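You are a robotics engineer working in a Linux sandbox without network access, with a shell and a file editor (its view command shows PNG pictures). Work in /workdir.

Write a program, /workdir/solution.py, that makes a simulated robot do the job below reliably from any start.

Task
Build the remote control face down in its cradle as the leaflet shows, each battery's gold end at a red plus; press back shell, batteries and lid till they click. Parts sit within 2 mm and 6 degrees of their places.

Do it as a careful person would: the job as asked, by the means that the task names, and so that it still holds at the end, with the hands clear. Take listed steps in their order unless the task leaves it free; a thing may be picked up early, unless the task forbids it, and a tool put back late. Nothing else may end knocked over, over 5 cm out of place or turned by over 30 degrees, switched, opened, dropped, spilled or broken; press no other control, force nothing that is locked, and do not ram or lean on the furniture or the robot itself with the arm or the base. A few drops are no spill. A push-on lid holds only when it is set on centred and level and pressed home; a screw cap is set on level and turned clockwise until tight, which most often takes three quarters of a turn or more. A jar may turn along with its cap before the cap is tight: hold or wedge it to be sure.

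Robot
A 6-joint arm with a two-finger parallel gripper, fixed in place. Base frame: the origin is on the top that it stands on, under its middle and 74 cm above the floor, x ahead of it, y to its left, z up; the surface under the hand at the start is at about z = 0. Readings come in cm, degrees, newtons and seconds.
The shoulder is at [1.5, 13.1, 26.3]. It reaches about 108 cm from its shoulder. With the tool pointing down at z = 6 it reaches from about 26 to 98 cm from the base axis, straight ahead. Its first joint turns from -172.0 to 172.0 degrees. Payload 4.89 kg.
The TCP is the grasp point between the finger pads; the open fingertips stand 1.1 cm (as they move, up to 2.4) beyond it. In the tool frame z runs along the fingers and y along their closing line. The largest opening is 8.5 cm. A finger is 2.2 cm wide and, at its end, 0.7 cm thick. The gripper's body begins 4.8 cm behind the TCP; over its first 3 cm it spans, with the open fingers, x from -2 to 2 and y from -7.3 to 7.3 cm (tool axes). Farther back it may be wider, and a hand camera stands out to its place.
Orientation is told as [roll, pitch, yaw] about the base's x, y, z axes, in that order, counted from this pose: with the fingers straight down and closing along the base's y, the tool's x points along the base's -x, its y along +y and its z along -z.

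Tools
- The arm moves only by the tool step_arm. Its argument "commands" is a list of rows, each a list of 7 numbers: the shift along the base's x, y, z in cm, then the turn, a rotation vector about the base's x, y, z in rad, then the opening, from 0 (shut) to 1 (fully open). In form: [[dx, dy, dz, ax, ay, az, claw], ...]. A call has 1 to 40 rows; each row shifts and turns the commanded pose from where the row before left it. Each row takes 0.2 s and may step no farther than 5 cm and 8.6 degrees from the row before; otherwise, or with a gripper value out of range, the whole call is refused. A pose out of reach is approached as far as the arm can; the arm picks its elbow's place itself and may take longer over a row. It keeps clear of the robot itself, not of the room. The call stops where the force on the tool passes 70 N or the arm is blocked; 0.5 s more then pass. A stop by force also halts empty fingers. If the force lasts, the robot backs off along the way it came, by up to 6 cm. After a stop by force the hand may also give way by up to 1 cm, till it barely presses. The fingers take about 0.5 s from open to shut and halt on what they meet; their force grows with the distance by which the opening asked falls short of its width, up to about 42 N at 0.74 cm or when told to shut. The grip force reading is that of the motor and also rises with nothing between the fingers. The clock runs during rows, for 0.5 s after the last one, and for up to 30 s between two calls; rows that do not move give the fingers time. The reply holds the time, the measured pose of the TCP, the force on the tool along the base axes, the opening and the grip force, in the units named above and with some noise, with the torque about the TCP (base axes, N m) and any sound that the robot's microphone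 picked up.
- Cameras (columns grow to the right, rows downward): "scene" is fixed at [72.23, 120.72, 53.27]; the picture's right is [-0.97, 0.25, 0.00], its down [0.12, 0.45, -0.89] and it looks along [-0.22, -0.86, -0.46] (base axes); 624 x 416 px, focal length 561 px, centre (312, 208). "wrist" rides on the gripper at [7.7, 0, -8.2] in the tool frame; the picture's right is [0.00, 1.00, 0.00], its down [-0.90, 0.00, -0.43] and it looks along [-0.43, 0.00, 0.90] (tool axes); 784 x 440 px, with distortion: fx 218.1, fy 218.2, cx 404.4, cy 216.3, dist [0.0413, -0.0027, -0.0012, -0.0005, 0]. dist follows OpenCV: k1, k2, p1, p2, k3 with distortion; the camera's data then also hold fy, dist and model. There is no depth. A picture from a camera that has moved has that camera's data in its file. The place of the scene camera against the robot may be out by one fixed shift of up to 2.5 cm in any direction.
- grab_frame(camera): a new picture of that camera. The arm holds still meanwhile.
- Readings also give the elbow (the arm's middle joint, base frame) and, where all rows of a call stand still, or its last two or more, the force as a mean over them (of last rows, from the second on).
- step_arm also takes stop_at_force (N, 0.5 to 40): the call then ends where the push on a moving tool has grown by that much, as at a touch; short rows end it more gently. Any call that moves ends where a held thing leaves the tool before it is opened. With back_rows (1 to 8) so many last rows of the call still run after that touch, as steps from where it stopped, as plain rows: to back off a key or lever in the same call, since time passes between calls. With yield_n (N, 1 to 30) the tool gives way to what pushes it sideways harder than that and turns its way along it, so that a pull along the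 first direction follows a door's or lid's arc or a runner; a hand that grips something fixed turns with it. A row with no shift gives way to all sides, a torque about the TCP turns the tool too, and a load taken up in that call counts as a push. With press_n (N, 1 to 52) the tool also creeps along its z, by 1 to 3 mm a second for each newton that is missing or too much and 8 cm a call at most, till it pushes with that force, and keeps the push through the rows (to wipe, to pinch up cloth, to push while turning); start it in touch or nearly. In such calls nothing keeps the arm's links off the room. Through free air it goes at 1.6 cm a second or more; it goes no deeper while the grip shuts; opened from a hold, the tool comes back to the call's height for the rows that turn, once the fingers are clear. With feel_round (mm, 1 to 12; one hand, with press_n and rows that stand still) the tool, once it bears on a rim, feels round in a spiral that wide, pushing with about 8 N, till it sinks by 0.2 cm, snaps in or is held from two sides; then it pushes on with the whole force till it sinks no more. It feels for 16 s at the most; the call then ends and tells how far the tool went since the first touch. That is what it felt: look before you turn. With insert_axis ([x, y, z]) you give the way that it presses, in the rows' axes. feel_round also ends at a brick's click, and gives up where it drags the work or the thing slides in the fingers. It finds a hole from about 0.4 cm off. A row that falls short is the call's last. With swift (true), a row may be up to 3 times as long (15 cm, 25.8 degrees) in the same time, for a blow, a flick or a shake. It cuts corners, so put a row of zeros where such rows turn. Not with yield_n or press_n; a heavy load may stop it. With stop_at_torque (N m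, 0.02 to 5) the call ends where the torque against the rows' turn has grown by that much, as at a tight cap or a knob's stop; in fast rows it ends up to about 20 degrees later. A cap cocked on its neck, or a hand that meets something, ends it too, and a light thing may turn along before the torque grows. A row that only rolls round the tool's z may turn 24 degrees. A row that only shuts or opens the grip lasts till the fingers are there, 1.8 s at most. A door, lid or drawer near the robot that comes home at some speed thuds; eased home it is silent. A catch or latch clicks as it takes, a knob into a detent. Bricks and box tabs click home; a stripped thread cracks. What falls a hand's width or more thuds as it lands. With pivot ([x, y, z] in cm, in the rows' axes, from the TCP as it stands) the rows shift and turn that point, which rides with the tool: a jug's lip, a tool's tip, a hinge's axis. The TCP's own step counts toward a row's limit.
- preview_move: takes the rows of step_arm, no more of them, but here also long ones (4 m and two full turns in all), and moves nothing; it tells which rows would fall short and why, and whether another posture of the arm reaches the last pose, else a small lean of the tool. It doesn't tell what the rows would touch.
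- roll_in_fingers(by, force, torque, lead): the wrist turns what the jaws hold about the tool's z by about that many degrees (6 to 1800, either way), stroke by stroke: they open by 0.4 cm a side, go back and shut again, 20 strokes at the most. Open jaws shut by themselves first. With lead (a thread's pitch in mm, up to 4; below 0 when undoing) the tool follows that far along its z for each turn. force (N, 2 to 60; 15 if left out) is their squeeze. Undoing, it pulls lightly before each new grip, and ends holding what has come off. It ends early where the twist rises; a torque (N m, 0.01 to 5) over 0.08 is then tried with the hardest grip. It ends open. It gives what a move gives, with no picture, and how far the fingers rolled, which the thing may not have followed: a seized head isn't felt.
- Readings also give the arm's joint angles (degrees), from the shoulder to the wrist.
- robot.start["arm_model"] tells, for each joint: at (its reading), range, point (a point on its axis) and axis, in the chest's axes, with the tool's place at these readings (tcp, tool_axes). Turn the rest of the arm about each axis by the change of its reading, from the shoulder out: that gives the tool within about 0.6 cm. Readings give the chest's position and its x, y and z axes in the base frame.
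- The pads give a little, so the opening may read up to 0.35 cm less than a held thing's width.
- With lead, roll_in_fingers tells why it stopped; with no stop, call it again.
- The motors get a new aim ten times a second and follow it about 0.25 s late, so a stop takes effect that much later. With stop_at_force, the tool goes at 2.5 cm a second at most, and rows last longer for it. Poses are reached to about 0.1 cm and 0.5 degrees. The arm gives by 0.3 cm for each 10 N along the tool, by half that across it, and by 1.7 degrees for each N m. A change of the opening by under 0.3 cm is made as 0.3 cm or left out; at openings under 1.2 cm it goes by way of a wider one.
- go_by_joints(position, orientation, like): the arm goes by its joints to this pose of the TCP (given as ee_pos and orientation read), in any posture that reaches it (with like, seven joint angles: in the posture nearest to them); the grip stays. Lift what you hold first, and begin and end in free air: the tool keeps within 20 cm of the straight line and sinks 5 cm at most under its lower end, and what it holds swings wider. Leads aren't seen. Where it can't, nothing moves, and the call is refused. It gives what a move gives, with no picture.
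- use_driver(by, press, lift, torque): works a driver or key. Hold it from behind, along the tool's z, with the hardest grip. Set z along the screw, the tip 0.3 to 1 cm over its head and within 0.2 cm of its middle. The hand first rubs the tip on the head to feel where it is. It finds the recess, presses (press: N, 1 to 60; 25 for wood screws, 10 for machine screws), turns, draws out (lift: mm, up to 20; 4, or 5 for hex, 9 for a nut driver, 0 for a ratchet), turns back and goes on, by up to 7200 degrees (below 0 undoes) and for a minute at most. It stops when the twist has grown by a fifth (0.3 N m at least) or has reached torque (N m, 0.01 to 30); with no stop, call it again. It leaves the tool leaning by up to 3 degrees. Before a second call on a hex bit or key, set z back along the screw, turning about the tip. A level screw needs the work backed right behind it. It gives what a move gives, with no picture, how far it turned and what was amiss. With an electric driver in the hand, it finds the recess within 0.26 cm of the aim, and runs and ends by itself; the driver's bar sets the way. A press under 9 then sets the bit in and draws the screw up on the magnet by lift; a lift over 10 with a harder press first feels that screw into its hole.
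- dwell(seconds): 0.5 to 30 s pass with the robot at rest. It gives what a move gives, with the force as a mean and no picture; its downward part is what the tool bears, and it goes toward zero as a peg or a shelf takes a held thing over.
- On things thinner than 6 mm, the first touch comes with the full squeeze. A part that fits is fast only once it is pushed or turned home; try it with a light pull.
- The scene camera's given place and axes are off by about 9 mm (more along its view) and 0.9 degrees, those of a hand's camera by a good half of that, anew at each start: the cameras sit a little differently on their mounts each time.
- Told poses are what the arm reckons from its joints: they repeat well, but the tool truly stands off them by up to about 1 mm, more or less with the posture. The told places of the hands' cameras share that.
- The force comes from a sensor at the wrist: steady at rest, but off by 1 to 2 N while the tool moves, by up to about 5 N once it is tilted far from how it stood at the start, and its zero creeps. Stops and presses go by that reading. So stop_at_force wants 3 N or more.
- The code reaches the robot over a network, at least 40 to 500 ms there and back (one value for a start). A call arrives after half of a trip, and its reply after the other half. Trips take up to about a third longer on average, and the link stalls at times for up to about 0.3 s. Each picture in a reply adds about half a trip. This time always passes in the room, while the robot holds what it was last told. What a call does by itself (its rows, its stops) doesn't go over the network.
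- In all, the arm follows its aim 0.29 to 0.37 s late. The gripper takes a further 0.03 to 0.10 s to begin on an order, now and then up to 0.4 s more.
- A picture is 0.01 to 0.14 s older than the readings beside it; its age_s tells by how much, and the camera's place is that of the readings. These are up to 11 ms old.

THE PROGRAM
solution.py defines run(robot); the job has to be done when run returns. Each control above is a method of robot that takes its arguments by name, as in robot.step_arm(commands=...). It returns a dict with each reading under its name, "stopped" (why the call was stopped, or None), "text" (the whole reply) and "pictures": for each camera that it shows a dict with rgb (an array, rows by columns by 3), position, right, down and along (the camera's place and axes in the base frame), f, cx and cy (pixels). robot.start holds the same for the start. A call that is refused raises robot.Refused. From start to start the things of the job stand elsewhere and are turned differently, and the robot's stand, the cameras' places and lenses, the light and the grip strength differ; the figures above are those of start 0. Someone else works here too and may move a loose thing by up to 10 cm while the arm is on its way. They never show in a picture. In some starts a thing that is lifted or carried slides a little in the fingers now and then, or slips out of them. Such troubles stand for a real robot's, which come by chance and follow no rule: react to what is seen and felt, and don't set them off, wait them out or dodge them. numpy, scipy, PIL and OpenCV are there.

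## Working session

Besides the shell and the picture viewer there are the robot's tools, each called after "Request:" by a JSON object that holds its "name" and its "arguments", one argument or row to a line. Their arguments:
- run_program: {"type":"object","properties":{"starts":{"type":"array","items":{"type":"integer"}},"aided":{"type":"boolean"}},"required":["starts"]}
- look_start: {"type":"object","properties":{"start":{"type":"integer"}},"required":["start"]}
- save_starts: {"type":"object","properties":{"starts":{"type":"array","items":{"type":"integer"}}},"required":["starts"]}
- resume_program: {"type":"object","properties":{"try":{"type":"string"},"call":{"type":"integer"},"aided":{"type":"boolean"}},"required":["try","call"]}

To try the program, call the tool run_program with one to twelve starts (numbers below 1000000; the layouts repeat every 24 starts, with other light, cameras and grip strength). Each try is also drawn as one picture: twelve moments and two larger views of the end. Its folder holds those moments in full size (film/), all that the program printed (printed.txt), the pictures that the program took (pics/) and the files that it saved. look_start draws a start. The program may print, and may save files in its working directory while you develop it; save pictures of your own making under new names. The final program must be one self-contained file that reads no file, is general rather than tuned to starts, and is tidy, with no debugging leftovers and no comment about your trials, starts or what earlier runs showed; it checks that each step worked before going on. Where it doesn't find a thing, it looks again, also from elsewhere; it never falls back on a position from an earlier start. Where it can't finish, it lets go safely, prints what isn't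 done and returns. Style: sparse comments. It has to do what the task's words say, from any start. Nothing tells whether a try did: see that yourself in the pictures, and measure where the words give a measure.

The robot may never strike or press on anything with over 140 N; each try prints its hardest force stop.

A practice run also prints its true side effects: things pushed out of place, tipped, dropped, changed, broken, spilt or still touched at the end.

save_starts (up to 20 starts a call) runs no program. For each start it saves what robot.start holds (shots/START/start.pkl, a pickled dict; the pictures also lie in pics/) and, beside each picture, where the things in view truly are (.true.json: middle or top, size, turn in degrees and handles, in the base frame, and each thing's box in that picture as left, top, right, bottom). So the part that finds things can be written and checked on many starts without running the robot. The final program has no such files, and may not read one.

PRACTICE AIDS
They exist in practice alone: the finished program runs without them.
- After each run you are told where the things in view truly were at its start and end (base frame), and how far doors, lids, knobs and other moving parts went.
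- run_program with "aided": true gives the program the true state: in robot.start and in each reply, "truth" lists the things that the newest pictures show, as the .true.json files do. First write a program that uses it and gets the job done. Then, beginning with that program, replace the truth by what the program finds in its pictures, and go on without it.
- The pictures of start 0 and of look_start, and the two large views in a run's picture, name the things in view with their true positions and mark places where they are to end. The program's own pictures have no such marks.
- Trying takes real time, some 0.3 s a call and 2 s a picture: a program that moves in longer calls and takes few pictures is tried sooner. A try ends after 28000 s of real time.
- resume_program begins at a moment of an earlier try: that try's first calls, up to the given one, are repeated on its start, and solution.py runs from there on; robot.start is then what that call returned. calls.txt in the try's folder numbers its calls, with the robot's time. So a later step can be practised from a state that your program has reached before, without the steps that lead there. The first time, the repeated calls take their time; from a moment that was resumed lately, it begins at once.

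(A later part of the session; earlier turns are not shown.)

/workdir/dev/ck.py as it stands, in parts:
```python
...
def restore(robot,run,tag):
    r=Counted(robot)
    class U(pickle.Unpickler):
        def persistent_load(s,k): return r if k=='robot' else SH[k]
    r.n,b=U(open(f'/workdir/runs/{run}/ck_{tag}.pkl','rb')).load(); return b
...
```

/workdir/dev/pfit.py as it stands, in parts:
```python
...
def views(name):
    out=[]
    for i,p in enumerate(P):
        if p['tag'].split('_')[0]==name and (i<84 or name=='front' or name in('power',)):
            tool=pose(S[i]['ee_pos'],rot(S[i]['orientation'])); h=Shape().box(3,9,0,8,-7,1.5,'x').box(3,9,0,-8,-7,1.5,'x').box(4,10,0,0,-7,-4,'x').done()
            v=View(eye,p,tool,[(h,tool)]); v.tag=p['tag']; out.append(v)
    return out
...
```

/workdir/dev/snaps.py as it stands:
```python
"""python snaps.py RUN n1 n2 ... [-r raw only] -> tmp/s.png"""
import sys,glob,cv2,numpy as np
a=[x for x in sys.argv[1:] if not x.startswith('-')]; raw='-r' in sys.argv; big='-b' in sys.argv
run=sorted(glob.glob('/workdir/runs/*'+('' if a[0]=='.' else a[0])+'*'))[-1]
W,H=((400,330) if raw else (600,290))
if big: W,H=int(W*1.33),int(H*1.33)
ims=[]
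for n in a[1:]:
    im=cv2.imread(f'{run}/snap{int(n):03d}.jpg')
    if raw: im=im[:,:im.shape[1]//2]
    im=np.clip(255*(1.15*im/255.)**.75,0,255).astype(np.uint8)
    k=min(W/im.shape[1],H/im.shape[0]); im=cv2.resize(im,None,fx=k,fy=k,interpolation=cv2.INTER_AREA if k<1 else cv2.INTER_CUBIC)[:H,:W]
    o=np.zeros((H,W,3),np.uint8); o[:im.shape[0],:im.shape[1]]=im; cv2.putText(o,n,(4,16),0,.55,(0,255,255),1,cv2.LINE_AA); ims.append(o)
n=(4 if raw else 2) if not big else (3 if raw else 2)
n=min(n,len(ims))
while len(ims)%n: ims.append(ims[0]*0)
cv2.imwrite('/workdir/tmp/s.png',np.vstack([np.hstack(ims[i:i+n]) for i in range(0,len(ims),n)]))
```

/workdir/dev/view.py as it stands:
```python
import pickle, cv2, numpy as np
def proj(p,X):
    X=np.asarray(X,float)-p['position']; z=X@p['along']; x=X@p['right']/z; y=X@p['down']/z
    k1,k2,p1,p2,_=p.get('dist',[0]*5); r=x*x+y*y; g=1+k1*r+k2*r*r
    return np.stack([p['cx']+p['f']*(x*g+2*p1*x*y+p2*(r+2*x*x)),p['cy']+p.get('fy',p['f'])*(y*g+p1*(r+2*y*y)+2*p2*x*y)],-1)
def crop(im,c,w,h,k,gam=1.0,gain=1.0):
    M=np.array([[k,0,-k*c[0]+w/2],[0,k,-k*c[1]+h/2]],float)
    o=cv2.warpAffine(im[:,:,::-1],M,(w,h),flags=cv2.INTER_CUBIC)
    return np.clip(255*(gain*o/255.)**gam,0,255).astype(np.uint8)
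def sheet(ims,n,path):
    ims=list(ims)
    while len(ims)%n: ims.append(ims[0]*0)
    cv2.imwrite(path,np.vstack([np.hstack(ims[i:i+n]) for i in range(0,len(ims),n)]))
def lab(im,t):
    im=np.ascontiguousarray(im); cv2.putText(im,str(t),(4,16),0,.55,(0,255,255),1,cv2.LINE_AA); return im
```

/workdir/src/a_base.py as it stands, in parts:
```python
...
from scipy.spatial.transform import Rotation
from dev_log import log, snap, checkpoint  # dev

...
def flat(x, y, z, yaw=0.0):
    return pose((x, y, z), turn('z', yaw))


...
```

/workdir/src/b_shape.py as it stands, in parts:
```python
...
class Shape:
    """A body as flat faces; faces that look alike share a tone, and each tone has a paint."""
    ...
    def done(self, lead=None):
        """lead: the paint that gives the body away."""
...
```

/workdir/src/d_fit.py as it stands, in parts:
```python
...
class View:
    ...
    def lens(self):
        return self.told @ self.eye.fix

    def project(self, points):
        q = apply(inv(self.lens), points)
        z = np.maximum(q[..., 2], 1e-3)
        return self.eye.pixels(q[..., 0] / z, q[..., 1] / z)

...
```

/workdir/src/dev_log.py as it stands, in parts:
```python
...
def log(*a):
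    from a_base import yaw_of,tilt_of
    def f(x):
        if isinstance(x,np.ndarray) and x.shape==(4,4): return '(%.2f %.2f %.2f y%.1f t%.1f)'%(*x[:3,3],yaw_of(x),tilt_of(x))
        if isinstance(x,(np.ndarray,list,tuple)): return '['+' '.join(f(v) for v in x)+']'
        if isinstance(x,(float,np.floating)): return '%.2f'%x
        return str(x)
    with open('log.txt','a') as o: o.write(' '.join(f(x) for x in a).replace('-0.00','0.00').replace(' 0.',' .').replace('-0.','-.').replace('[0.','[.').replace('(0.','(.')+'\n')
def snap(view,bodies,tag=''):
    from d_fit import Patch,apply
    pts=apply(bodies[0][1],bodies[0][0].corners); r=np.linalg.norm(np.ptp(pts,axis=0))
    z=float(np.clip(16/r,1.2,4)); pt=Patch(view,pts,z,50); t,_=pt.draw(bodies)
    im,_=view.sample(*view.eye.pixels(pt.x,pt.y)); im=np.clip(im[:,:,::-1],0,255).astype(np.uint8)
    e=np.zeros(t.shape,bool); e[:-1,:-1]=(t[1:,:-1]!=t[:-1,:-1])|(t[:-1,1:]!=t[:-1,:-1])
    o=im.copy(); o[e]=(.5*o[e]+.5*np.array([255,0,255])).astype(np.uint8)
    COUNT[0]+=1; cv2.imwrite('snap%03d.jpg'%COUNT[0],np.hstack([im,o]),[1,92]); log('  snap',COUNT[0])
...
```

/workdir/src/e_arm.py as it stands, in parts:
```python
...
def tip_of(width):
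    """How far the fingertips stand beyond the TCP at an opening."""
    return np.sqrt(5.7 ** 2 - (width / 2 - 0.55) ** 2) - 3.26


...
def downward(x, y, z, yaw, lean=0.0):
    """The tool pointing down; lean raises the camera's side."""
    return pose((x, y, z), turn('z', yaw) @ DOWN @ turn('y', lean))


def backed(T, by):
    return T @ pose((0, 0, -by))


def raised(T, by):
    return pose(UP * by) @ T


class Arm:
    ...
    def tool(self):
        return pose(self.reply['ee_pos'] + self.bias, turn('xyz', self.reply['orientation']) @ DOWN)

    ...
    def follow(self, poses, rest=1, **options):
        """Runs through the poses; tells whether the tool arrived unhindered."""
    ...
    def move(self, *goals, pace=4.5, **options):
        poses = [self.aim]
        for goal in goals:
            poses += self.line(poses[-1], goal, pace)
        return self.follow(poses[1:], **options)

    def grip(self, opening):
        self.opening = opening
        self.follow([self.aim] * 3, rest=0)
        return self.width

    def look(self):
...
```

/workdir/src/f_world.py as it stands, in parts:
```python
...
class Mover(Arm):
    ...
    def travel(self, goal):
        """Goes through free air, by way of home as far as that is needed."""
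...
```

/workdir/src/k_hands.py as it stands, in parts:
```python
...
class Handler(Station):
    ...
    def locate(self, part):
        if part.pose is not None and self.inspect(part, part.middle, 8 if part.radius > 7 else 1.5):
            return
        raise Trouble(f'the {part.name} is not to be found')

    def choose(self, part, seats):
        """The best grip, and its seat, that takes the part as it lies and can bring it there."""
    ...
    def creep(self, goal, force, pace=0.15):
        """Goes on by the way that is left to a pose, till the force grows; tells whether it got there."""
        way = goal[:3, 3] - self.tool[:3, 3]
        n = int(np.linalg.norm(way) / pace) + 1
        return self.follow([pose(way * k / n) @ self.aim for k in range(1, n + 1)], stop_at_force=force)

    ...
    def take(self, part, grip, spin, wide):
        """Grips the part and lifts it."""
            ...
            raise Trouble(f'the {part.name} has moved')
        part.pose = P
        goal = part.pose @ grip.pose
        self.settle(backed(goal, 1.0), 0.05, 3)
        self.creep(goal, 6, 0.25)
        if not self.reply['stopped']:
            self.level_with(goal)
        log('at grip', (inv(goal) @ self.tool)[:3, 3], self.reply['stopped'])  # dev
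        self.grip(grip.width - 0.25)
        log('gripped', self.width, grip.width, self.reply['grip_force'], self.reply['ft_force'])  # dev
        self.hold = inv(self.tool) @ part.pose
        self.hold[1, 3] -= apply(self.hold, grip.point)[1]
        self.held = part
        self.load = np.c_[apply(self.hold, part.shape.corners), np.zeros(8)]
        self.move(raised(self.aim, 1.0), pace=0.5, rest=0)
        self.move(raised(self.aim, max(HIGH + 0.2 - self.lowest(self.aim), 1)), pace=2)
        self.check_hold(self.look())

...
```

Request:
{"name": "resume_program", "arguments": {
  "try": "020_start24",
  "call": 27,
  "aided": true
}}

```text
start 24: the program ran to its end; ended at 217 s after 136 calls; force stops 0; side effects: none; picture: runs/021_start24/film.png
truly, at the start (base frame, cm): front shell middle [54.9, 52.3, 0.6], turned 115.0 degrees; display frame middle [75.5, 41.1, 1.7], turned -138.0 degrees; display middle [70.2, 46.4, 1.7], turned -133.0 degrees; key mat middle [49.6, -0.7, 0.4], turned -86.0 degrees; temperature rocker middle [45.6, 42.7, 0.4], turned -23.0 degrees; power key middle [86.7, 50.7, 0.4], turned 141.0 degrees; infrared window middle [29.1, 20.0, 0.6], turned 19.0 degrees; circuit board middle [50.6, 15.6, 2.1], turned -144.0 degrees; back shell middle [74.5, 57.9, 0.8], turned -119.0 degrees; black battery middle [40.7, 15.6, 1.5], turned 28.0 degrees; black battery middle [34.6, 29.8, 0.5], turned 65.0 degrees; battery lid middle [44.3, 7.2, 1.7], turned -142.0 degrees; parts board middle [44.7, 14.8, 0.8], turned -142.0 degrees; remote control leaflet middle [76.6, 12.1, 13.3], turned -129.0 degrees; clogged filter middle [29.3, 5.4, 0.8], turned -45.0 degrees; black thumb nut middle [19.4, -2.4, 5.0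], turned -135.0 degrees
truly, at the end (base frame, cm): front shell middle [55.9, 30.5, 2.2], turned -135.0 degrees; display frame middle [76.2, 40.5, 1.7], turned -136.0 degrees; display middle [59.4, 27.0, 2.0], turned -133.0 degrees; key mat middle [49.6, -0.7, 0.4], turned -86.0 degrees; temperature rocker middle [45.6, 42.7, 0.4], turned -23.0 degrees; power key middle [86.7, 50.7, 0.4], turned 141.0 degrees; infrared window middle [29.1, 20.0, 0.6], turned 19.0 degrees; circuit board middle [50.6, 15.6, 2.1], turned -144.0 degrees; back shell middle [74.5, 57.9, 0.8], turned -119.0 degrees; black battery middle [40.7, 15.6, 1.5], turned 28.0 degrees; black battery middle [34.6, 29.8, 0.5], turned 65.0 degrees; battery lid middle [44.3, 7.2, 1.7], turned -142.0 degrees; remote control leaflet middle [76.6, 12.1, 13.3], turned -129.0 degrees; parts board middle [68.0, 41.3, 0.8], turned -135.0 degrees; parts board middle [44.7, 14.8, 0.8], turned -142.0 degrees; clogged filter middle [29.3, 5.4, 0.8], turned -45.0 degrees
```

```bash
cd /workdir; dev/L
```

```text
== checkpoint front_shell call 27
inspect front shell .96 (54.88 52.37 -.08 y115.0 t0.3)
take front shell .84 (54.89 52.39 -.09 y114.9 t0.0) .02 .35
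settle [-.01 .03 .00] .35 0
at grip [-.02 -.03 .03] None
gripped 5.48 5.46 19.60 [-.60 .10 .00]
hold .54 [-.61 -.20 .15] [-.03 -.02 .03] # 1
hold .66 [.31 -.02 -.01] [.00 -.01 -.01] # 2
sighted [.00 .00 .00 -.02]
settle [-.01 .00 .01] .41 1 # 3
put False (-.02 -.01 -.03 y-.0 t0.2) -.05 [-.90 .70 .50]
verify front shell .93 (.00 .01 -.08 y-.1 t0.4) # 4
press True .13 [-.30 .90 .20] False 
gauge 10 .13 [.39 .40 .40 .56 -.28 .22] [.41 .36 .28 .31 -.28 .00] (55.80 30.51 1.62 y-134.7 t0.0)
   [-.06 .00 -.22]
   [-.04 .04 -.16]
   [.01 .02 -.01]
   [.00 -.02 -.03]
   [-.02 .01 -.05]
   [.05 .02 .14]
   [.01 .02 .16]
   [-.01 .05 .03]
   [.00 -.03 .00]
   [.04 -.02 .27]
cradle (.02 .01 1.62 y0.0 t0.0) (55.80 30.53 .00 y-134.7 t0.0) (44.81 14.78 .00 y-142.1 t0.0) (67.95 41.43 -.01 y-134.5 t0.0)
== checkpoint display_frame call 86
inspect display frame .55 (75.51 41.22 1.51 y42.5 t1.1)
take display frame .45 (75.49 41.19 1.67 y-137.7 t0.0) .17 1.14
settle [-.03 .06 -.01] .30 2
at grip [-.01 .02 -.02] None
gripped 3.76 4.00 1.10 [-.70 -.50 .20]
hold -.37 [-1.57 2.76 .73] [.19 -.02 -.01] # 5
hold -.26 [4.10 -2.87 3.12] [-.08 -.20 .03] # 6
sighted [.05 -.01 .00 .11]
settle [.01 .02 .03] .29 4 # 7
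put False (.00 .01 .21 y-.0 t0.3) .16 [-.60 -.10 -.30]
verify display frame -.18 (.06 -.07 .35 y-.3 t3.1) # 8
== checkpoint display call 126
inspect display .84 (70.19 46.51 1.60 y-132.7 t0.2)
take display .77 (70.19 46.53 1.62 y-132.6 t0.0) .03 .19
settle [.00 -.01 .03] .22 0
at grip [-.01 -.01 .02] None
gripped 3.48 3.48 19.60 [-.50 .30 1.90]
hold .53 [.89 -.64 .34] [.00 .03 -.02] # 9
hold .51 [-.95 .66 .12] [.06 .00 -.01] # 10
sighted [-.06 -.03 .00 .85]
settle [.00 -.02 .06] .03 2 # 11
put False (.02 -.03 .58 y0.0 t0.0) .54 [.00 .50 -.10]
verify display .46 (-.19 .02 -.02 y1.5 t2.5) # 12
== checkpoint rocker call 163
```

```bash
cd /workdir; python - <<'E'
s=open('src/k_hands.py').read()
s=s.replace("""        self.grip(grip.width - 0.25)
""","""        if DEBUG: snap(self.look(), [(part.shape, part.pose)])  # dev
        self.grip(grip.width - 0.25)
        if DEBUG: snap(self.look(), [(part.shape, part.pose)])  # dev
""")
open('src/k_hands.py','w').write(s)
s=open('src/a_base.py').read()
s=s.replace("checkpoint  # dev","checkpoint, DEBUG  # dev")
open('src/a_base.py','w').write(s)
open('src/dev_log.py','a').write("DEBUG=[]\n")
E
cat > solution.py <<'E'
import sys; sys.path[:0]=['/workdir/src','/workdir/dev']
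from ck import *
def run(robot):
    DEBUG.append(1)
    b=restore(robot,'021_start24','display_frame')
    part=b.parts['display frame']; b.opening=FULL
    b.locate(part)
    snap(b.look(),[(FRAME,part.pose)])
    b.take(part,*b.choose(part,[b.parts['front shell'].pose]))
E
```

```text
(no output)
```

Request:
{"name": "resume_program", "arguments": {
  "try": "021_start24",
  "call": 86,
  "aided": true
}}

```text
start 24: the program ran to its end; ended at 156 s after 27 calls; force stops 0; side effects: rc bezel is still touched; picture: runs/022_start24/film.png
truly, at the start (base frame, cm): front shell middle [54.9, 52.3, 0.6], turned 115.0 degrees; display frame middle [75.5, 41.1, 1.7], turned -138.0 degrees; display middle [70.2, 46.4, 1.7], turned -133.0 degrees; key mat middle [49.6, -0.7, 0.4], turned -86.0 degrees; temperature rocker middle [45.6, 42.7, 0.4], turned -23.0 degrees; power key middle [86.7, 50.7, 0.4], turned 141.0 degrees; infrared window middle [29.1, 20.0, 0.6], turned 19.0 degrees; circuit board middle [50.6, 15.6, 2.1], turned -144.0 degrees; back shell middle [74.5, 57.9, 0.8], turned -119.0 degrees; black battery middle [40.7, 15.6, 1.5], turned 28.0 degrees; black battery middle [34.6, 29.8, 0.5], turned 65.0 degrees; battery lid middle [44.3, 7.2, 1.7], turned -142.0 degrees; parts board middle [44.7, 14.8, 0.8], turned -142.0 degrees; remote control leaflet middle [76.6, 12.1, 13.3], turned -129.0 degrees; clogged filter middle [29.3, 5.4, 0.8], turned -45.0 degrees; black thumb nut middle [19.4, -2.4, 5.0], turned -135.0 degrees
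truly, at the end (base frame, cm): front shell middle [55.8, 30.4, 2.2], turned -135.0 degrees; display frame middle [75.5, 41.1, 5.5], turned -138.0 degrees; display middle [70.2, 46.4, 1.7], turned -133.0 degrees; key mat middle [49.6, -0.7, 0.4], turned -86.0 degrees; temperature rocker middle [45.6, 42.7, 0.4], turned -23.0 degrees; power key middle [86.7, 50.7, 0.4], turned 141.0 degrees; infrared window middle [29.1, 20.0, 0.6], turned 19.0 degrees; circuit board middle [50.6, 15.6, 2.1], turned -144.0 degrees; back shell middle [74.5, 57.9, 0.8], turned -119.0 degrees; black battery middle [40.7, 15.6, 1.5], turned 28.0 degrees; black battery middle [34.6, 29.8, 0.5], turned 65.0 degrees; battery lid middle [44.3, 7.2, 1.7], turned -142.0 degrees; parts board middle [68.0, 41.3, 0.8], turned -135.0 degrees; remote control leaflet middle [76.6, 12.1, 13.3], turned -129.0 degrees; parts board middle [44.7, 14.8, 0.8], turned -142.0 degrees
```

```bash
cd /workdir; dev/L; python dev/snaps.py . -b 1 2 3 4
```

```text
inspect display frame .58 (75.51 41.22 1.51 y42.4 t0.6) # 1
take display frame .53 (75.50 41.24 1.47 y-137.6 t0.0) .05 .63
settle [-.02 .05 -.04] .21 1
at grip [-.07 .02 .03] None # 2 # 3
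gripped 4.00 4.00 19.20 [-.40 .30 .00]
hold .30 [.26 2.11 .16] [.11 -.02 -.25] # 4
```

View /workdir/tmp/s.png

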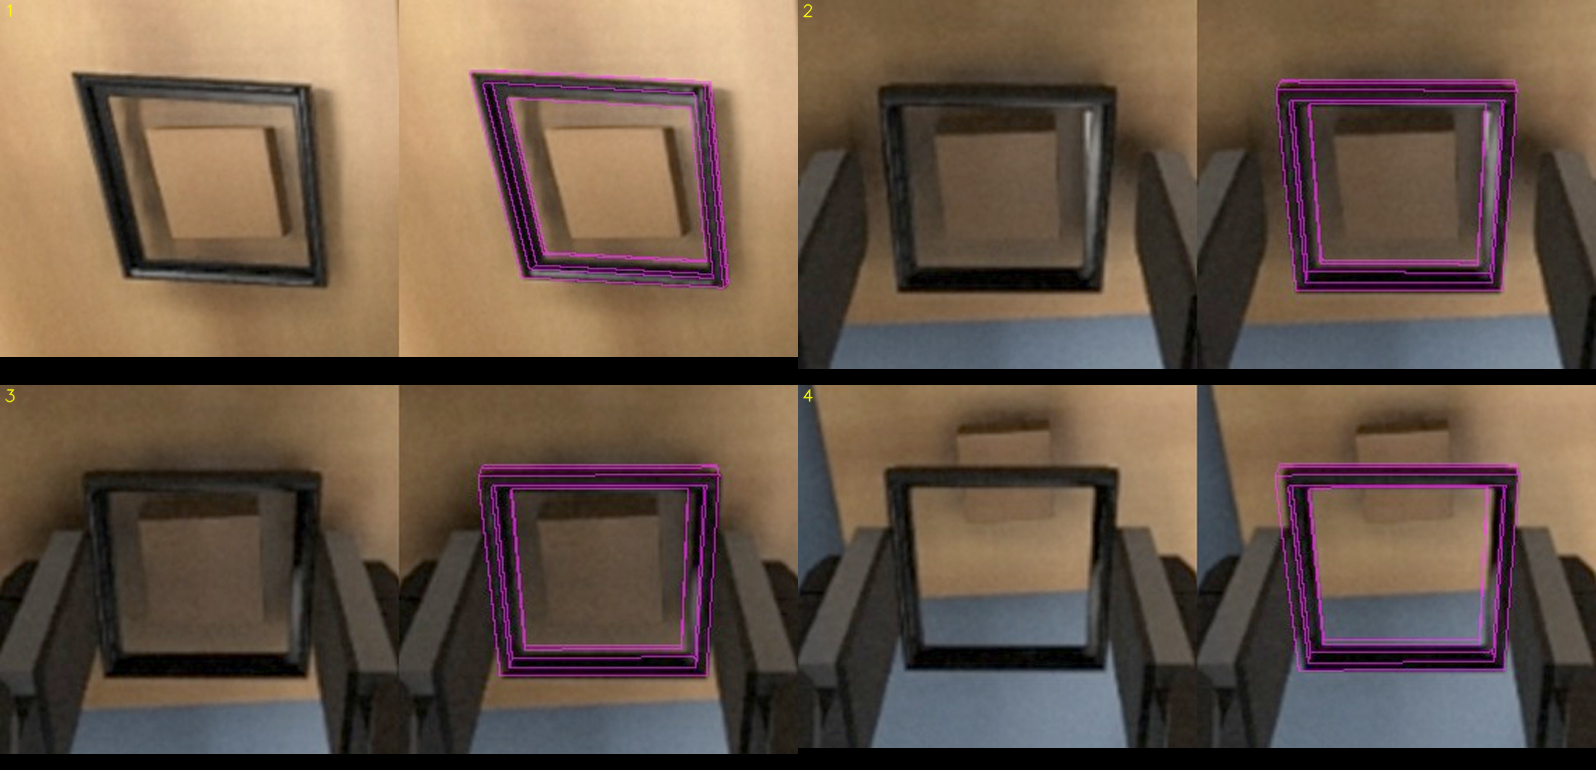

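```bash
cd /workdir; cat dev/pfit.py; grep -n -i -A12 "def frame\|def display" dev/models0.py | head -60; cat dev/meas.py | head -30
```

```text
import sys,time,json
from models0 import *
from meas import P,POSE,S
from view import sheet,lab
np.set_printoptions(precision=3,suppress=True,linewidth=170)
POSE['cradle']=((55.78,30.45,0),-135.6); POSE['batt']=((34.6,29.8,.52),65)
eye=Eye(P[0]); eye.softness=.6
from basic import rot
def views(name):
    out=[]
    for i,p in enumerate(P):
        if p['tag'].split('_')[0]==name and (i<84 or name=='front' or name in('power',)):
            tool=pose(S[i]['ee_pos'],rot(S[i]['orientation'])); h=Shape().box(3,9,0,8,-7,1.5,'x').box(3,9,0,-8,-7,1.5,'x').box(4,10,0,0,-7,-4,'x').done()
            v=View(eye,p,tool,[(h,tool)]); v.tag=p['tag']; out.append(v)
    return out
def overlay(v,bodies,zoom=3,gain=1.4,size=None):
    pt=Patch(v,apply(bodies[0][1],bodies[0][0].corners),zoom); t,_=pt.draw(bodies)
    im,_=v.sample(*v.eye.pixels(pt.x,pt.y)); im=np.clip(255*(gain*np.maximum(im[:,:,::-1],0)/255)**.7,0,255).astype(np.uint8)
    e=np.zeros(t.shape,bool); e[:-1,:-1]=(t[1:,:-1]!=t[:-1,:-1])|(t[:-1,1:]!=t[:-1,:-1])
    im[e]=(.45*im[e]+.55*np.array([255,0,255])).astype(np.uint8)
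    if size:
        o=np.zeros((size[1],size[0],3),np.uint8); k=min(1,size[0]/im.shape[1],size[1]/im.shape[0]); im=cv2.resize(im,None,fx=k,fy=k,interpolation=cv2.INTER_AREA)[:size[1],:size[0]]; o[:im.shape[0],:im.shape[1]]=im; im=o
    return im
def pfit(name,fixed=(),iters=5,zoom=2,V=None,T=None,over={}):
    V=V or views(name); par={**G[name][1],**over}; par0=dict(par); keys=[k for k in par if k not in fixed]
    T=flat(*POSE[name][0],POSE[name][1]) if T is None else T
    sh=build(name,**par); sl=(1,1,.3,.05,.05,.3) if name!='batt' else (1,1,.3,.05,.001,.3)
    T=refine(sh,T,V,slack=sl); off=[np.zeros(3) for v in V]
    for it in range(iters):
        sh=build(name,**par); n=len(keys); N=n+6+3*len(V); H=np.zeros((N,N)); g=np.zeros(N)
        alt=[build(name,**{**par,k:par[k]+.01}) for k in keys]
        for j,v in enumerate(V):
            Tv=pose(off[j])@T; pt=Patch(v,apply(Tv,sh.corners),zoom if name not in('cradle','front','back','pcb') else 1.5)
            use,near,dx,dy,rest,w=pt.compare([(sh,Tv)]); tone=pt.tone; paint=pt.paint
            x,y,z=pt.x[use],pt.y[use],0*near
            du=pt.f*np.c_[near,z,-x*near,-x*y,1+x*x,-y]; dv=pt.f*np.c_[z,near,-y*near,-1-y*y,x*y,x]
            A=adjoint(inv(v.lens)@Tv); J=-(dx[:,:,None]*(du@A)[:,None]+dy[:,:,None]*(dv@A)[:,None])
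            cols=[]; pres=np.bincount(tone.ravel(),minlength=len(sh.paints)+1)>0
            for k,a in zip(keys,alt):
                d=[]
                for sg in(1,-1):
                    s2=build(name,**{**par,k:par[k]+sg*.025}) if j==0 else CACHE[k,sg]
                    CACHE[k,sg]=s2
                    t2,_=pt.draw([(s2,Tv)]); ch=np.argwhere(t2!=tone); im=np.zeros_like(paint)
                    if len(ch):
                        done=np.zeros(len(ch),bool); want=t2[ch[:,0],ch[:,1]]
                        for oy,ox in NB:
                            yy=np.clip(ch[:,0]+oy,0,tone.shape[0]-1); xx=np.clip(ch[:,1]+ox,0,tone.shape[1]-1); m=~done&(tone[yy,xx]==want)
                            im[ch[m,0],ch[m,1]]=paint[yy[m],xx[m]]-paint[ch[m,0],ch[m,1]]; done|=m
                    d.append(im)
                q=blur((d[0]-d[1])/.05,pt.sigma); q=q-cv2.blur(q,(2*int(3*pt.sigma)+1,)*2); cols.append(q[use])
            Jf=np.concatenate([np.stack(cols,-1),J,J[:,:,:3]@T[:3,:3].T],-1).reshape(-1,n+9); W=np.repeat(w,3)
            idx=np.r_[np.arange(n+6),n+6+3*j+np.arange(3)]
            H[np.ix_(idx,idx)]+=Jf.T@(W[:,None]*Jf); g[idx]+=Jf.T@(W*rest.ravel())
        pr=np.r_[np.full(n,1/.15**2),1/np.square([1,1,.02,.003,.003 if name!='batt' else 1e-4,.3]),np.full(3*len(V),1/.004**2)]
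        cur=np.r_[[par[k]-par0[k] for k in keys],0,0,T[2,3]-POSE[name][0][2],twist_of(inv(flat(0,0,0,yaw_of(T)))@T)[3:5],0,np.concatenate(off)]
        d=np.linalg.solve(H+np.diag(pr),g-pr*cur)*1.2; sd=np.sqrt(np.diag(np.linalg.inv(H+np.diag(pr))))
        for k,q in zip(keys,d): par[k]+=float(np.clip(q,-.08,.08))
        T=nudged(T,d[n:n+6]); off=[o+d[n+6+3*j:n+9+3*j] for j,o in enumerate(off)]
    print(name,T[:3,3],round(yaw_of(T),2),round(tilt_of(T),2),' '.join(f'{k}={par[k]:.3f}'+('?' if s>.02 else '') for k,s in zip(keys,sd)),'| off rms',np.std(off,0))
    return par,T,V,off
CACHE={}; NB=sorted([(a,b) for a in range(-3,4) for b in range(-3,4)],key=lambda t:t[0]**2+t[1]**2)[1:]
if __name__=='__main__':
    for name in sys.argv[1:]:
        t=time.time(); r=pfit(name); import pickle; pickle.dump((r[0],r[1],r[3]),open(f'../tmp/par_{name}.pkl','wb'))
46:def frame(p): return Shape().prism(rect(p.W,p.L),0,p.f,'black',holes=[rect(p.ww,p.wl)]).prism(rect(p.W,p.L),p.f,p.H,'black',holes=[rect(p.iw,p.il)])
47-@model(W=3.9,L=3.5,h=.15,H=.3,l=2.95,sw=3.6,sl=.45,sy=-1.48,sh=.25)
48-def disp(p): return Shape().box(p.W,p.L,0,0,0,p.h,'glass').box(p.W,p.l,0,p.L/2-p.l/2,p.h,p.H,'white').box(p.sw,p.sl,0,p.sy,p.h,p.sh,'pink')
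49-@model(W=3.1,L=5.4,H=.16,a=.5,y0=-1.,y1=0.)
50-def lid(p): return Shape().box(p.W,p.L,0,0,0,p.H,'shell').mark(np.array([(-p.a,p.y0),(p.a,p.y0),(0,p.y1)]),p.H,'slate')
51-@model(W=4.6,L=10.8,H=.14,hx=1.85,hy=-5.05,hr=.2,br=.6,by=-.35,bx=0.,bh=1.,cw=1.4,cy=1.85,cx=0.,ch=.3,kx=-1.6,ky=-2.6,kr=.25,kh=.8,lr=.25,l0=4.7,l1=5.5)
52-def pcb(p):
53-    s=Shape().prism(rect(p.W,p.L,r=.15),0,p.H,'green',holes=[disc(p.hr,k*p.hx,p.hy) for k in(-1,1)])
54-    s.prism(disc(p.br,p.bx,p.by),p.H,p.bh,'black').box(p.cw,p.cw,p.cx,p.cy,p.H,p.ch,'black').prism(disc(p.kr,p.kx,p.ky),p.H,p.kh,'navy')
55-    return s.prism(disc(p.lr,0,-p.H-p.lr),p.l0,p.l1,'grey',T=pose(R=turn('x',-90)))
56-@model(r=.52,y0=-2.2,y1=1.,y2=2.12,y3=2.22,nr=.18)
57-def batt(p):
58-    T=pose(R=turn('x',-90))
import pickle,cv2,numpy as np
from view import *
from basic import Rz
S=pickle.load(open('/workdir/runs/007_start216/shots.pkl','rb'))+pickle.load(open('/workdir/runs/006_start216/shots.pkl','rb'))
c,r=pickle.load(open('/workdir/tmp/cams6.pkl','rb'))
P=[dict(s['pictures']['wrist'],position=c[i],right=r[i][:,0],down=r[i][:,1],along=r[i][:,2],tag=s['tag']) for i,s in enumerate(S)]
POSE=dict(front=((54.9,52.3,0),115),back=((74.5,57.9,0),-119),power=((86.7,50.8,0),141),frame=((75.5,41.2,1.5),-138),disp=((70.2,46.4,1.5),-133),cradle=((56.3,28.2,0),-137),rocker=((45.6,42.7,0),-23),batt=((34.6,29.8,0),65),ir=((29.1,20,0),19),pcb=((50.6,15.6,1.6),-144),lid=((44.3,7.2,1.6),-142),mat=((49.6,-.7,0),-86))
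def ortho(p,pose,z,xr,yr,k,gam=.7,gain=1.2,grid=1.,plane='xy'):
    o,yaw=pose; xs=np.arange(xr[0],xr[1],1/k)+.5/k; ys=np.arange(yr[1],yr[0],-1/k)-.5/k
    X,Y=np.meshgrid(xs,ys); Z=0*X+z
    L={'xy':(X,Y,Z),'yx':(-Y,X,Z),'xz':(X,Z,Y),'yz':(Z,X,Y)}[plane]
    W=np.dstack(L)@Rz(yaw).T+o
    uv=proj(p,W).astype(np.float32)
    im=cv2.remap(p['rgb'][:,:,::-1].copy(),uv[...,0],uv[...,1],cv2.INTER_CUBIC)
    im=np.clip(255*(gain*im/255.)**gam,0,255).astype(np.uint8)
    if grid:
        for x in np.arange(np.ceil(xr[0]/grid),xr[1]/grid)*grid:
            for y in np.arange(np.ceil(yr[0]/grid),yr[1]/grid)*grid:
                cv2.circle(im,(int((x-xr[0])*k),int((yr[1]-y)*k)),2 if x==0 or y==0 else 1,(0,0,255) if x==0 or y==0 else (0,255,0),-1)
    return lab(im,p['tag']+f' z={z}')
```

```bash
cd /workdir/dev; export OMP_NUM_THREADS=1 OPENBLAS_NUM_THREADS=1; cat > t_fr.py <<'E'
import sys; sys.path.insert(0,'/workdir/src')
from pfit import *
ims=[]
for name,c in (('frame',(75.5,41.2,1.7)),('disp',(70.2,46.4,1.7))):
  for v in views(name)[:6]:
    u,w=v.project(np.array(c)); d=np.linalg.norm(v.lens[:3,3]-c)
    ims.append(lab(crop(v.rgb,(float(u),float(w)),400,330,d/3.6,.55,1.2),v.tag))
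sheet(ims,4,'../tmp/s.png')
E
python t_fr.py
```

```text
Traceback (most recent call last):
  File "/workdir/dev/t_fr.py", line 7, in <module>
    ims.append(lab(crop(v.rgb,(float(u),float(w)),400,330,d/3.6,.55,1.2),v.tag))
                   ^^^^
NameError: name 'crop' is not defined
```

View /workdir/tmp/s.png

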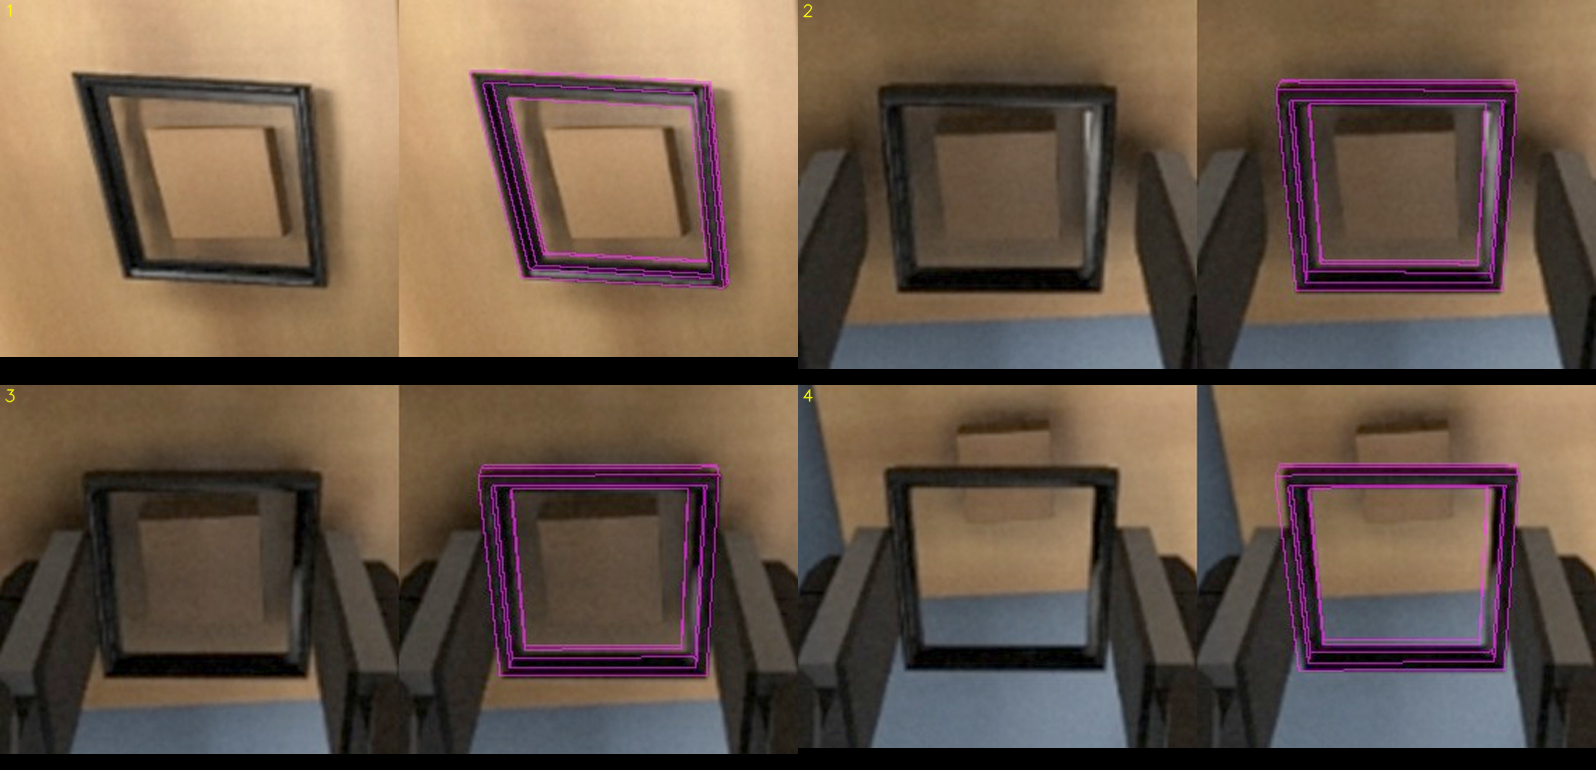

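```bash
cd /workdir/dev; export OMP_NUM_THREADS=1 OPENBLAS_NUM_THREADS=1; sed -i 's/^from pfit import \*/from pfit import *\nfrom view import crop/' t_fr.py; sed -i 's/\[:6\]/[:4]/' t_fr.py; python t_fr.py && echo ok
```

```text
ok
```

View /workdir/tmp/s.png

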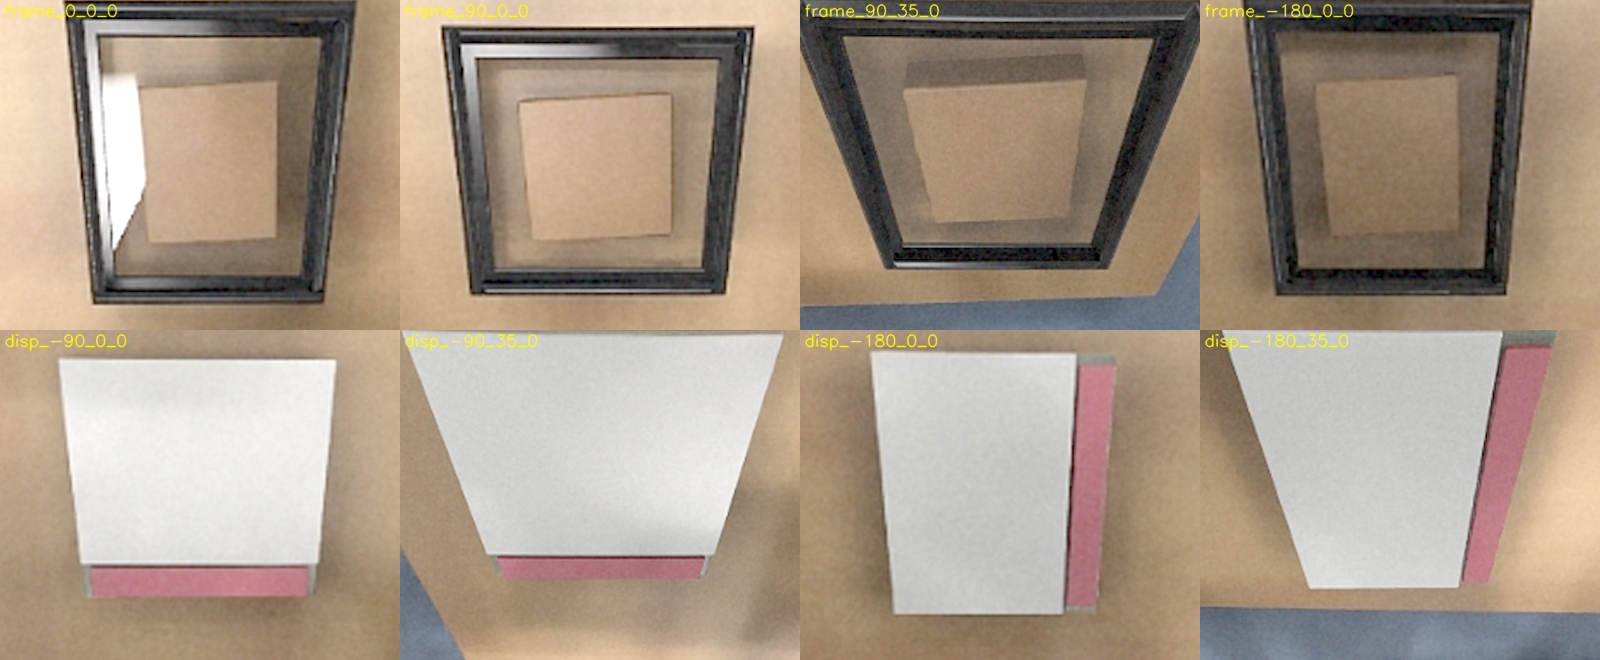

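```bash
cd /workdir; cat > solution.py <<'E'
import sys; sys.path[:0]=['/workdir/src','/workdir/dev']
from ck import *
def probe(b,name,T,w=0):
    b.opening=w; tips=backed(T,tip_of(w))
    b.travel(raised(tips,2.5)); b.move(raised(tips,.5),pace=1.5)
    b.creep(raised(tips,-.9),3,.1); z1=b.tool[2,3]-tip_of(b.width); f1=b.reply['ft_force'][2]
    b.follow([b.aim]*4,rest=0,press_n=4); z2=b.tool[2,3]-tip_of(b.width)
    log(name,z1,f1,z2,b.reply['ft_force'][2],b.reply.get('mean force'),b.width)
    b.aim=b.tool; b.move(raised(tips,2.5),pace=1.5)
def run(robot):
    b=restore(robot,'021_start24','display_frame')
    F=flat(75.5,41.22,1.5,-137.6); D=flat(70.19,46.51,1.5,-132.7); S=b.parts['front shell'].pose
    probe(b,'tray',F@downward(4,0,-.6,0))
    probe(b,'tray wide',F@downward(0,0,-.6,0),5.5)
    probe(b,'pane',F@downward(0,0,.2,0))
    probe(b,'rim y',F@downward(0,0,.45,0),3.1)
    probe(b,'rim x',F@downward(0,0,.45,90),3.46)
    probe(b,'display',D@downward(0,0.3,.35,0))
    probe(b,'floor',S@downward(0,-5.5,.2,90))
    probe(b,'floor0',S@downward(0,-5.5,.2,0))
    probe(b,'floor w',S@downward(0,-5.5,.2,90),3.0)
    probe(b,'wall',S@downward(0,-5.5,.94,90),4.56)
    probe(b,'ribs',S@downward(0,5,.55,90),3.55)
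    probe(b,'window',S@downward(0,5,0,90))
    probe(b,'cradle',S@downward(0,0,-.4,90),6.0)
    probe(b,'table',S@downward(7,-10,-1.6,90))
E
```

```text
(no output)
```

Request:
{"name": "resume_program", "arguments": {
  "try": "021_start24",
  "call": 86,
  "aided": true
}}

```text
start 24: the program ran to its end; ended at 241 s after 70 calls; force stops 0; side effects: none; picture: runs/023_start24/film.png
truly, at the start (base frame, cm): front shell middle [54.9, 52.3, 0.6], turned 115.0 degrees; display frame middle [75.5, 41.1, 1.7], turned -138.0 degrees; display middle [70.2, 46.4, 1.7], turned -133.0 degrees; key mat middle [49.6, -0.7, 0.4], turned -86.0 degrees; temperature rocker middle [45.6, 42.7, 0.4], turned -23.0 degrees; power key middle [86.7, 50.7, 0.4], turned 141.0 degrees; infrared window middle [29.1, 20.0, 0.6], turned 19.0 degrees; circuit board middle [50.6, 15.6, 2.1], turned -144.0 degrees; back shell middle [74.5, 57.9, 0.8], turned -119.0 degrees; black battery middle [40.7, 15.6, 1.5], turned 28.0 degrees; black battery middle [34.6, 29.8, 0.5], turned 65.0 degrees; battery lid middle [44.3, 7.2, 1.7], turned -142.0 degrees; parts board middle [44.7, 14.8, 0.8], turned -142.0 degrees; remote control leaflet middle [76.6, 12.1, 13.3], turned -129.0 degrees; clogged filter middle [29.3, 5.4, 0.8], turned -45.0 degrees; black thumb nut middle [19.4, -2.4, 5.0], turned -135.0 degrees
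truly, at the end (base frame, cm): front shell middle [55.8, 30.5, 2.2], turned -135.0 degrees; display frame middle [75.6, 41.2, 1.7], turned -138.0 degrees; display middle [70.2, 46.4, 1.7], turned -133.0 degrees; key mat middle [49.6, -0.7, 0.4], turned -86.0 degrees; temperature rocker middle [45.6, 42.7, 0.4], turned -23.0 degrees; power key middle [86.7, 50.7, 0.4], turned 141.0 degrees; infrared window middle [29.1, 20.0, 0.6], turned 19.0 degrees; circuit board middle [50.6, 15.6, 2.1], turned -144.0 degrees; back shell middle [74.5, 57.9, 0.8], turned -119.0 degrees; black battery middle [40.7, 15.6, 1.5], turned 28.0 degrees; black battery middle [34.6, 29.8, 0.5], turned 65.0 degrees; parts board middle [44.7, 14.8, 0.8], turned -142.0 degrees; parts board middle [68.0, 41.3, 0.8], turned -135.0 degrees; clogged filter middle [29.3, 5.4, 0.8], turned -45.0 degrees; remote control leaflet middle [76.6, 12.1, 13.3], turned -129.0 degrees; black thumb nut middle [19.4, -2.4, 5.0], turned -135.0 degrees
```

```bash
cd /workdir; dev/L
```

```text
tray .82 .80 .81 4.70 [-.75 -.43 3.94] .00
tray wide .87 1.50 .86 3.40 [-.94 .05 3.19] 5.56
pane 1.64 -.20 1.62 4.10 [-.97 -.67 3.62] .00
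rim y 1.95 .90 1.93 4.20 [-1.14 -.13 3.61] 3.08
rim x 1.96 .80 1.94 4.30 [-1.00 .05 3.41] 3.48
display 1.84 .60 1.82 3.90 [-.96 -.44 3.33] .00
floor 1.81 .40 1.79 5.00 [-1.73 -.68 3.93] .00
floor0 1.81 .80 1.81 3.40 [-1.49 -.49 3.32] .00
floor w 1.85 .10 1.84 4.80 [-1.27 -.17 4.04] 3.00
wall 2.46 .50 2.44 3.40 [-1.03 .91 3.33] 4.60
ribs 2.14 .80 2.11 4.60 [-.93 .15 3.53] 3.60
window 1.80 .60 1.78 4.80 [-1.23 -.46 3.94] .00
cradle 1.25 1.00 1.25 4.90 [-1.34 .29 4.17] 6.04
table .02 .20 .01 2.90 [-1.19 -1.04 3.46] .00
```

```bash
cd /workdir; cat > solution.py <<'E'
import sys; sys.path[:0]=['/workdir/src','/workdir/dev']
from ck import *
def run(robot):
    b=restore(robot,'021_start24','display_frame')
    B=b.trays[1]@flat(4.6,-5.27,1.62)   # block 3.0 x .6
    w=6; b.opening=w
    def go(T):
        b.move(raised(T,.5),pace=1.5,rest=2); b.creep(raised(T,-.7),3,.1)
        q=inv(B)@b.tool; out=q[0,3],q[1,3],q[2,3]-tip_of(b.width),b.reply['ft_force'][2]; b.move(raised(T,.5),pace=1.5,rest=0); return out
    b.travel(B@downward(-2,0,5,90))
    for d in np.arange(-.15,.6,.07):
        x,y,z,f=go(B@downward(1.5-d-w/2,0,tip_of(w),90)); log('inner',1.5-(x+b.width/2),z,f)
    b.move(B@downward(-2,0,5,90))
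    for d in np.arange(1.0,.1,-.08):
        x,y,z,f=go(B@downward(-1.5-d-w/2,0,tip_of(w),90)); log('outer',-1.5-(x+b.width/2),z,f)
    b.move(B@downward(-2,0,5,90))
    for d in np.arange(1.3,.6,-.08):
        x,y,z,f=go(B@downward(-w/2,.3+d,tip_of(w),90)); log('side',y-.3,z,f)
E
```

```text
(no output)
```

Request:
{"name": "resume_program", "arguments": {
  "try": "021_start24",
  "call": 86,
  "aided": true
}}

```text
start 24: the program ran to its end; ended at 290 s after 99 calls; force stops 0; side effects: none; picture: runs/024_start24/film.png
truly, at the start (base frame, cm): front shell middle [54.9, 52.3, 0.6], turned 115.0 degrees; display frame middle [75.5, 41.1, 1.7], turned -138.0 degrees; display middle [70.2, 46.4, 1.7], turned -133.0 degrees; key mat middle [49.6, -0.7, 0.4], turned -86.0 degrees; temperature rocker middle [45.6, 42.7, 0.4], turned -23.0 degrees; power key middle [86.7, 50.7, 0.4], turned 141.0 degrees; infrared window middle [29.1, 20.0, 0.6], turned 19.0 degrees; circuit board middle [50.6, 15.6, 2.1], turned -144.0 degrees; back shell middle [74.5, 57.9, 0.8], turned -119.0 degrees; black battery middle [40.7, 15.6, 1.5], turned 28.0 degrees; black battery middle [34.6, 29.8, 0.5], turned 65.0 degrees; battery lid middle [44.3, 7.2, 1.7], turned -142.0 degrees; parts board middle [44.7, 14.8, 0.8], turned -142.0 degrees; remote control leaflet middle [76.6, 12.1, 13.3], turned -129.0 degrees; clogged filter middle [29.3, 5.4, 0.8], turned -45.0 degrees; black thumb nut middle [19.4, -2.4, 5.0], turned -135.0 degrees
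truly, at the end (base frame, cm): front shell middle [55.8, 30.4, 2.2], turned -135.0 degrees; display frame middle [75.5, 41.1, 1.7], turned -138.0 degrees; display middle [70.1, 46.4, 1.7], turned -133.0 degrees; key mat middle [49.6, -0.7, 0.4], turned -86.0 degrees; temperature rocker middle [45.6, 42.7, 0.4], turned -23.0 degrees; power key middle [86.7, 50.7, 0.4], turned 141.0 degrees; infrared window middle [29.1, 20.0, 0.6], turned 19.0 degrees; circuit board middle [50.6, 15.6, 2.1], turned -144.0 degrees; back shell middle [74.5, 57.9, 0.8], turned -119.0 degrees; black battery middle [40.7, 15.6, 1.5], turned 28.0 degrees; black battery middle [34.6, 29.8, 0.5], turned 65.0 degrees; battery lid middle [44.3, 7.2, 1.7], turned -142.0 degrees; parts board middle [67.9, 41.3, 0.8], turned -135.0 degrees; remote control leaflet middle [76.6, 12.1, 13.3], turned -129.0 degrees; parts board middle [44.7, 14.8, 0.8], turned -142.0 degrees
```

```bash
cd /workdir; dev/L | tr '\n' ';'
```

```text
inner -.13 -.63 -.20;inner -.11 -.60 .00;inner .03 -.73 .40;inner .05 -.64 .10;inner .12 -.64 -.10;inner .15 -.09 .20;inner .26 .00 1.10;inner .27 .01 .30;inner .42 .04 .90;inner .44 .01 1.00;inner .52 .01 .90;outer .98 -.55 .90;outer .94 -.55 -.10;outer .79 -.53 .40;outer .77 -.22 .70;outer .65 -.03 .10;outer .56 .00 .30;outer .56 .00 .50;outer .35 .03 1.00;outer .40 .02 .10;outer .24 .04 .20;outer .19 .01 .60;outer .15 .03 .40;side 1.38 -.73 .70;side 1.21 -.64 .90;side 1.16 -.63 -.10;side 1.11 -.67 .80;side .99 -.72 -.20;side .86 -.67 .00;side .84 -.70 .70;side .71 .01 .60;side .66 .05 .40;
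```

```bash
cd /workdir; cat > solution.py <<'E'
import sys; sys.path[:0]=['/workdir/src','/workdir/dev']
from ck import *
def run(robot):
    b=restore(robot,'021_start24','display_frame')
    B=b.trays[1]@flat(4.6,-5.27,1.62)   # block 3.0 x .6
    w=6; b.opening=w
    def go(T):
        b.move(raised(T,.5),pace=1.5,rest=2); b.creep(raised(T,-.7),3,.1)
        q=inv(B)@b.tool; out=q[0,3],q[1,3],q[2,3]-tip_of(b.width),b.reply['ft_force'][2]; b.move(raised(T,.5),pace=1.5,rest=0); return out
    b.travel(B@downward(-2,0,5,90))
    for d in np.arange(1.6,.6,-.1):
        x,y,z,f=go(B@downward(-w/2,-.3-d,tip_of(w),90)); log('side',y+.3,z,f)
    b.move(B@downward(0,0,4,90)); snap(b.look(),[(Shape().box(3,.6,0,0,-.82,0,'wood').done(),B)])
    b.move(B@downward(0,0,4,0)); snap(b.look(),[(Shape().box(3,.6,0,0,-.82,0,'wood').done(),B)])
E
```

```text
(no output)
```

Request:
{"name": "resume_program", "arguments": {
  "try": "021_start24",
  "call": 86,
  "aided": true
}}

```text
start 24: the program ran to its end; ended at 179 s after 35 calls; force stops 0; side effects: none; picture: runs/025_start24/film.png
truly, at the start (base frame, cm): front shell middle [54.9, 52.3, 0.6], turned 115.0 degrees; display frame middle [75.5, 41.1, 1.7], turned -138.0 degrees; display middle [70.2, 46.4, 1.7], turned -133.0 degrees; key mat middle [49.6, -0.7, 0.4], turned -86.0 degrees; temperature rocker middle [45.6, 42.7, 0.4], turned -23.0 degrees; power key middle [86.7, 50.7, 0.4], turned 141.0 degrees; infrared window middle [29.1, 20.0, 0.6], turned 19.0 degrees; circuit board middle [50.6, 15.6, 2.1], turned -144.0 degrees; back shell middle [74.5, 57.9, 0.8], turned -119.0 degrees; black battery middle [40.7, 15.6, 1.5], turned 28.0 degrees; black battery middle [34.6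, 29.8, 0.5], turned 65.0 degrees; battery lid middle [44.3, 7.2, 1.7], turned -142.0 degrees; parts board middle [44.7, 14.8, 0.8], turned -142.0 degrees; remote control leaflet middle [76.6, 12.1, 13.3], turned -129.0 degrees; clogged filter middle [29.3, 5.4, 0.8], turned -45.0 degrees; black thumb nut middle [19.4, -2.4, 5.0], turned -135.0 degrees
truly, at the end (base frame, cm): front shell middle [55.8, 30.4, 2.2], turned -135.0 degrees; display frame middle [75.5, 41.1, 1.7], turned -138.0 degrees; display middle [70.2, 46.4, 1.7], turned -133.0 degrees; key mat middle [49.6, -0.7, 0.4], turned -86.0 degrees; temperature rocker middle [45.6, 42.7, 0.4], turned -23.0 degrees; power key middle [86.7, 50.7, 0.4], turned 141.0 degrees; infrared window middle [29.1, 20.0, 0.6], turned 19.0 degrees; circuit board middle [50.6, 15.6, 2.1], turned -144.0 degrees; back shell middle [74.5, 57.9, 0.8], turned -119.0 degrees; black battery middle [40.7, 15.6, 1.5], turned 28.0 degrees; black battery middle [34.6, 29.8, 0.5], turned 65.0 degrees; battery lid middle [44.3, 7.2, 1.7], turned -142.0 degrees; parts board middle [68.0, 41.3, 0.8], turned -135.0 degrees; parts board middle [44.7, 14.8, 0.8], turned -142.0 degrees; remote control leaflet middle [76.6, 12.1, 13.3], turned -129.0 degrees
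```

```bash
cd /workdir; dev/L | tr '\n' ';';  python dev/snaps.py . 1 2
```

```text
side -1.57 -.65 -.50;side -1.44 -.75 .40;side -1.43 -.69 .10;side -1.28 .01 .60;side -1.17 .02 .40;side -1.09 .04 .80;side -1.07 .03 .30;side -.83 .03 1.00;side -.82 .01 .40;side -.70 .04 .60 # 1 # 2;
```

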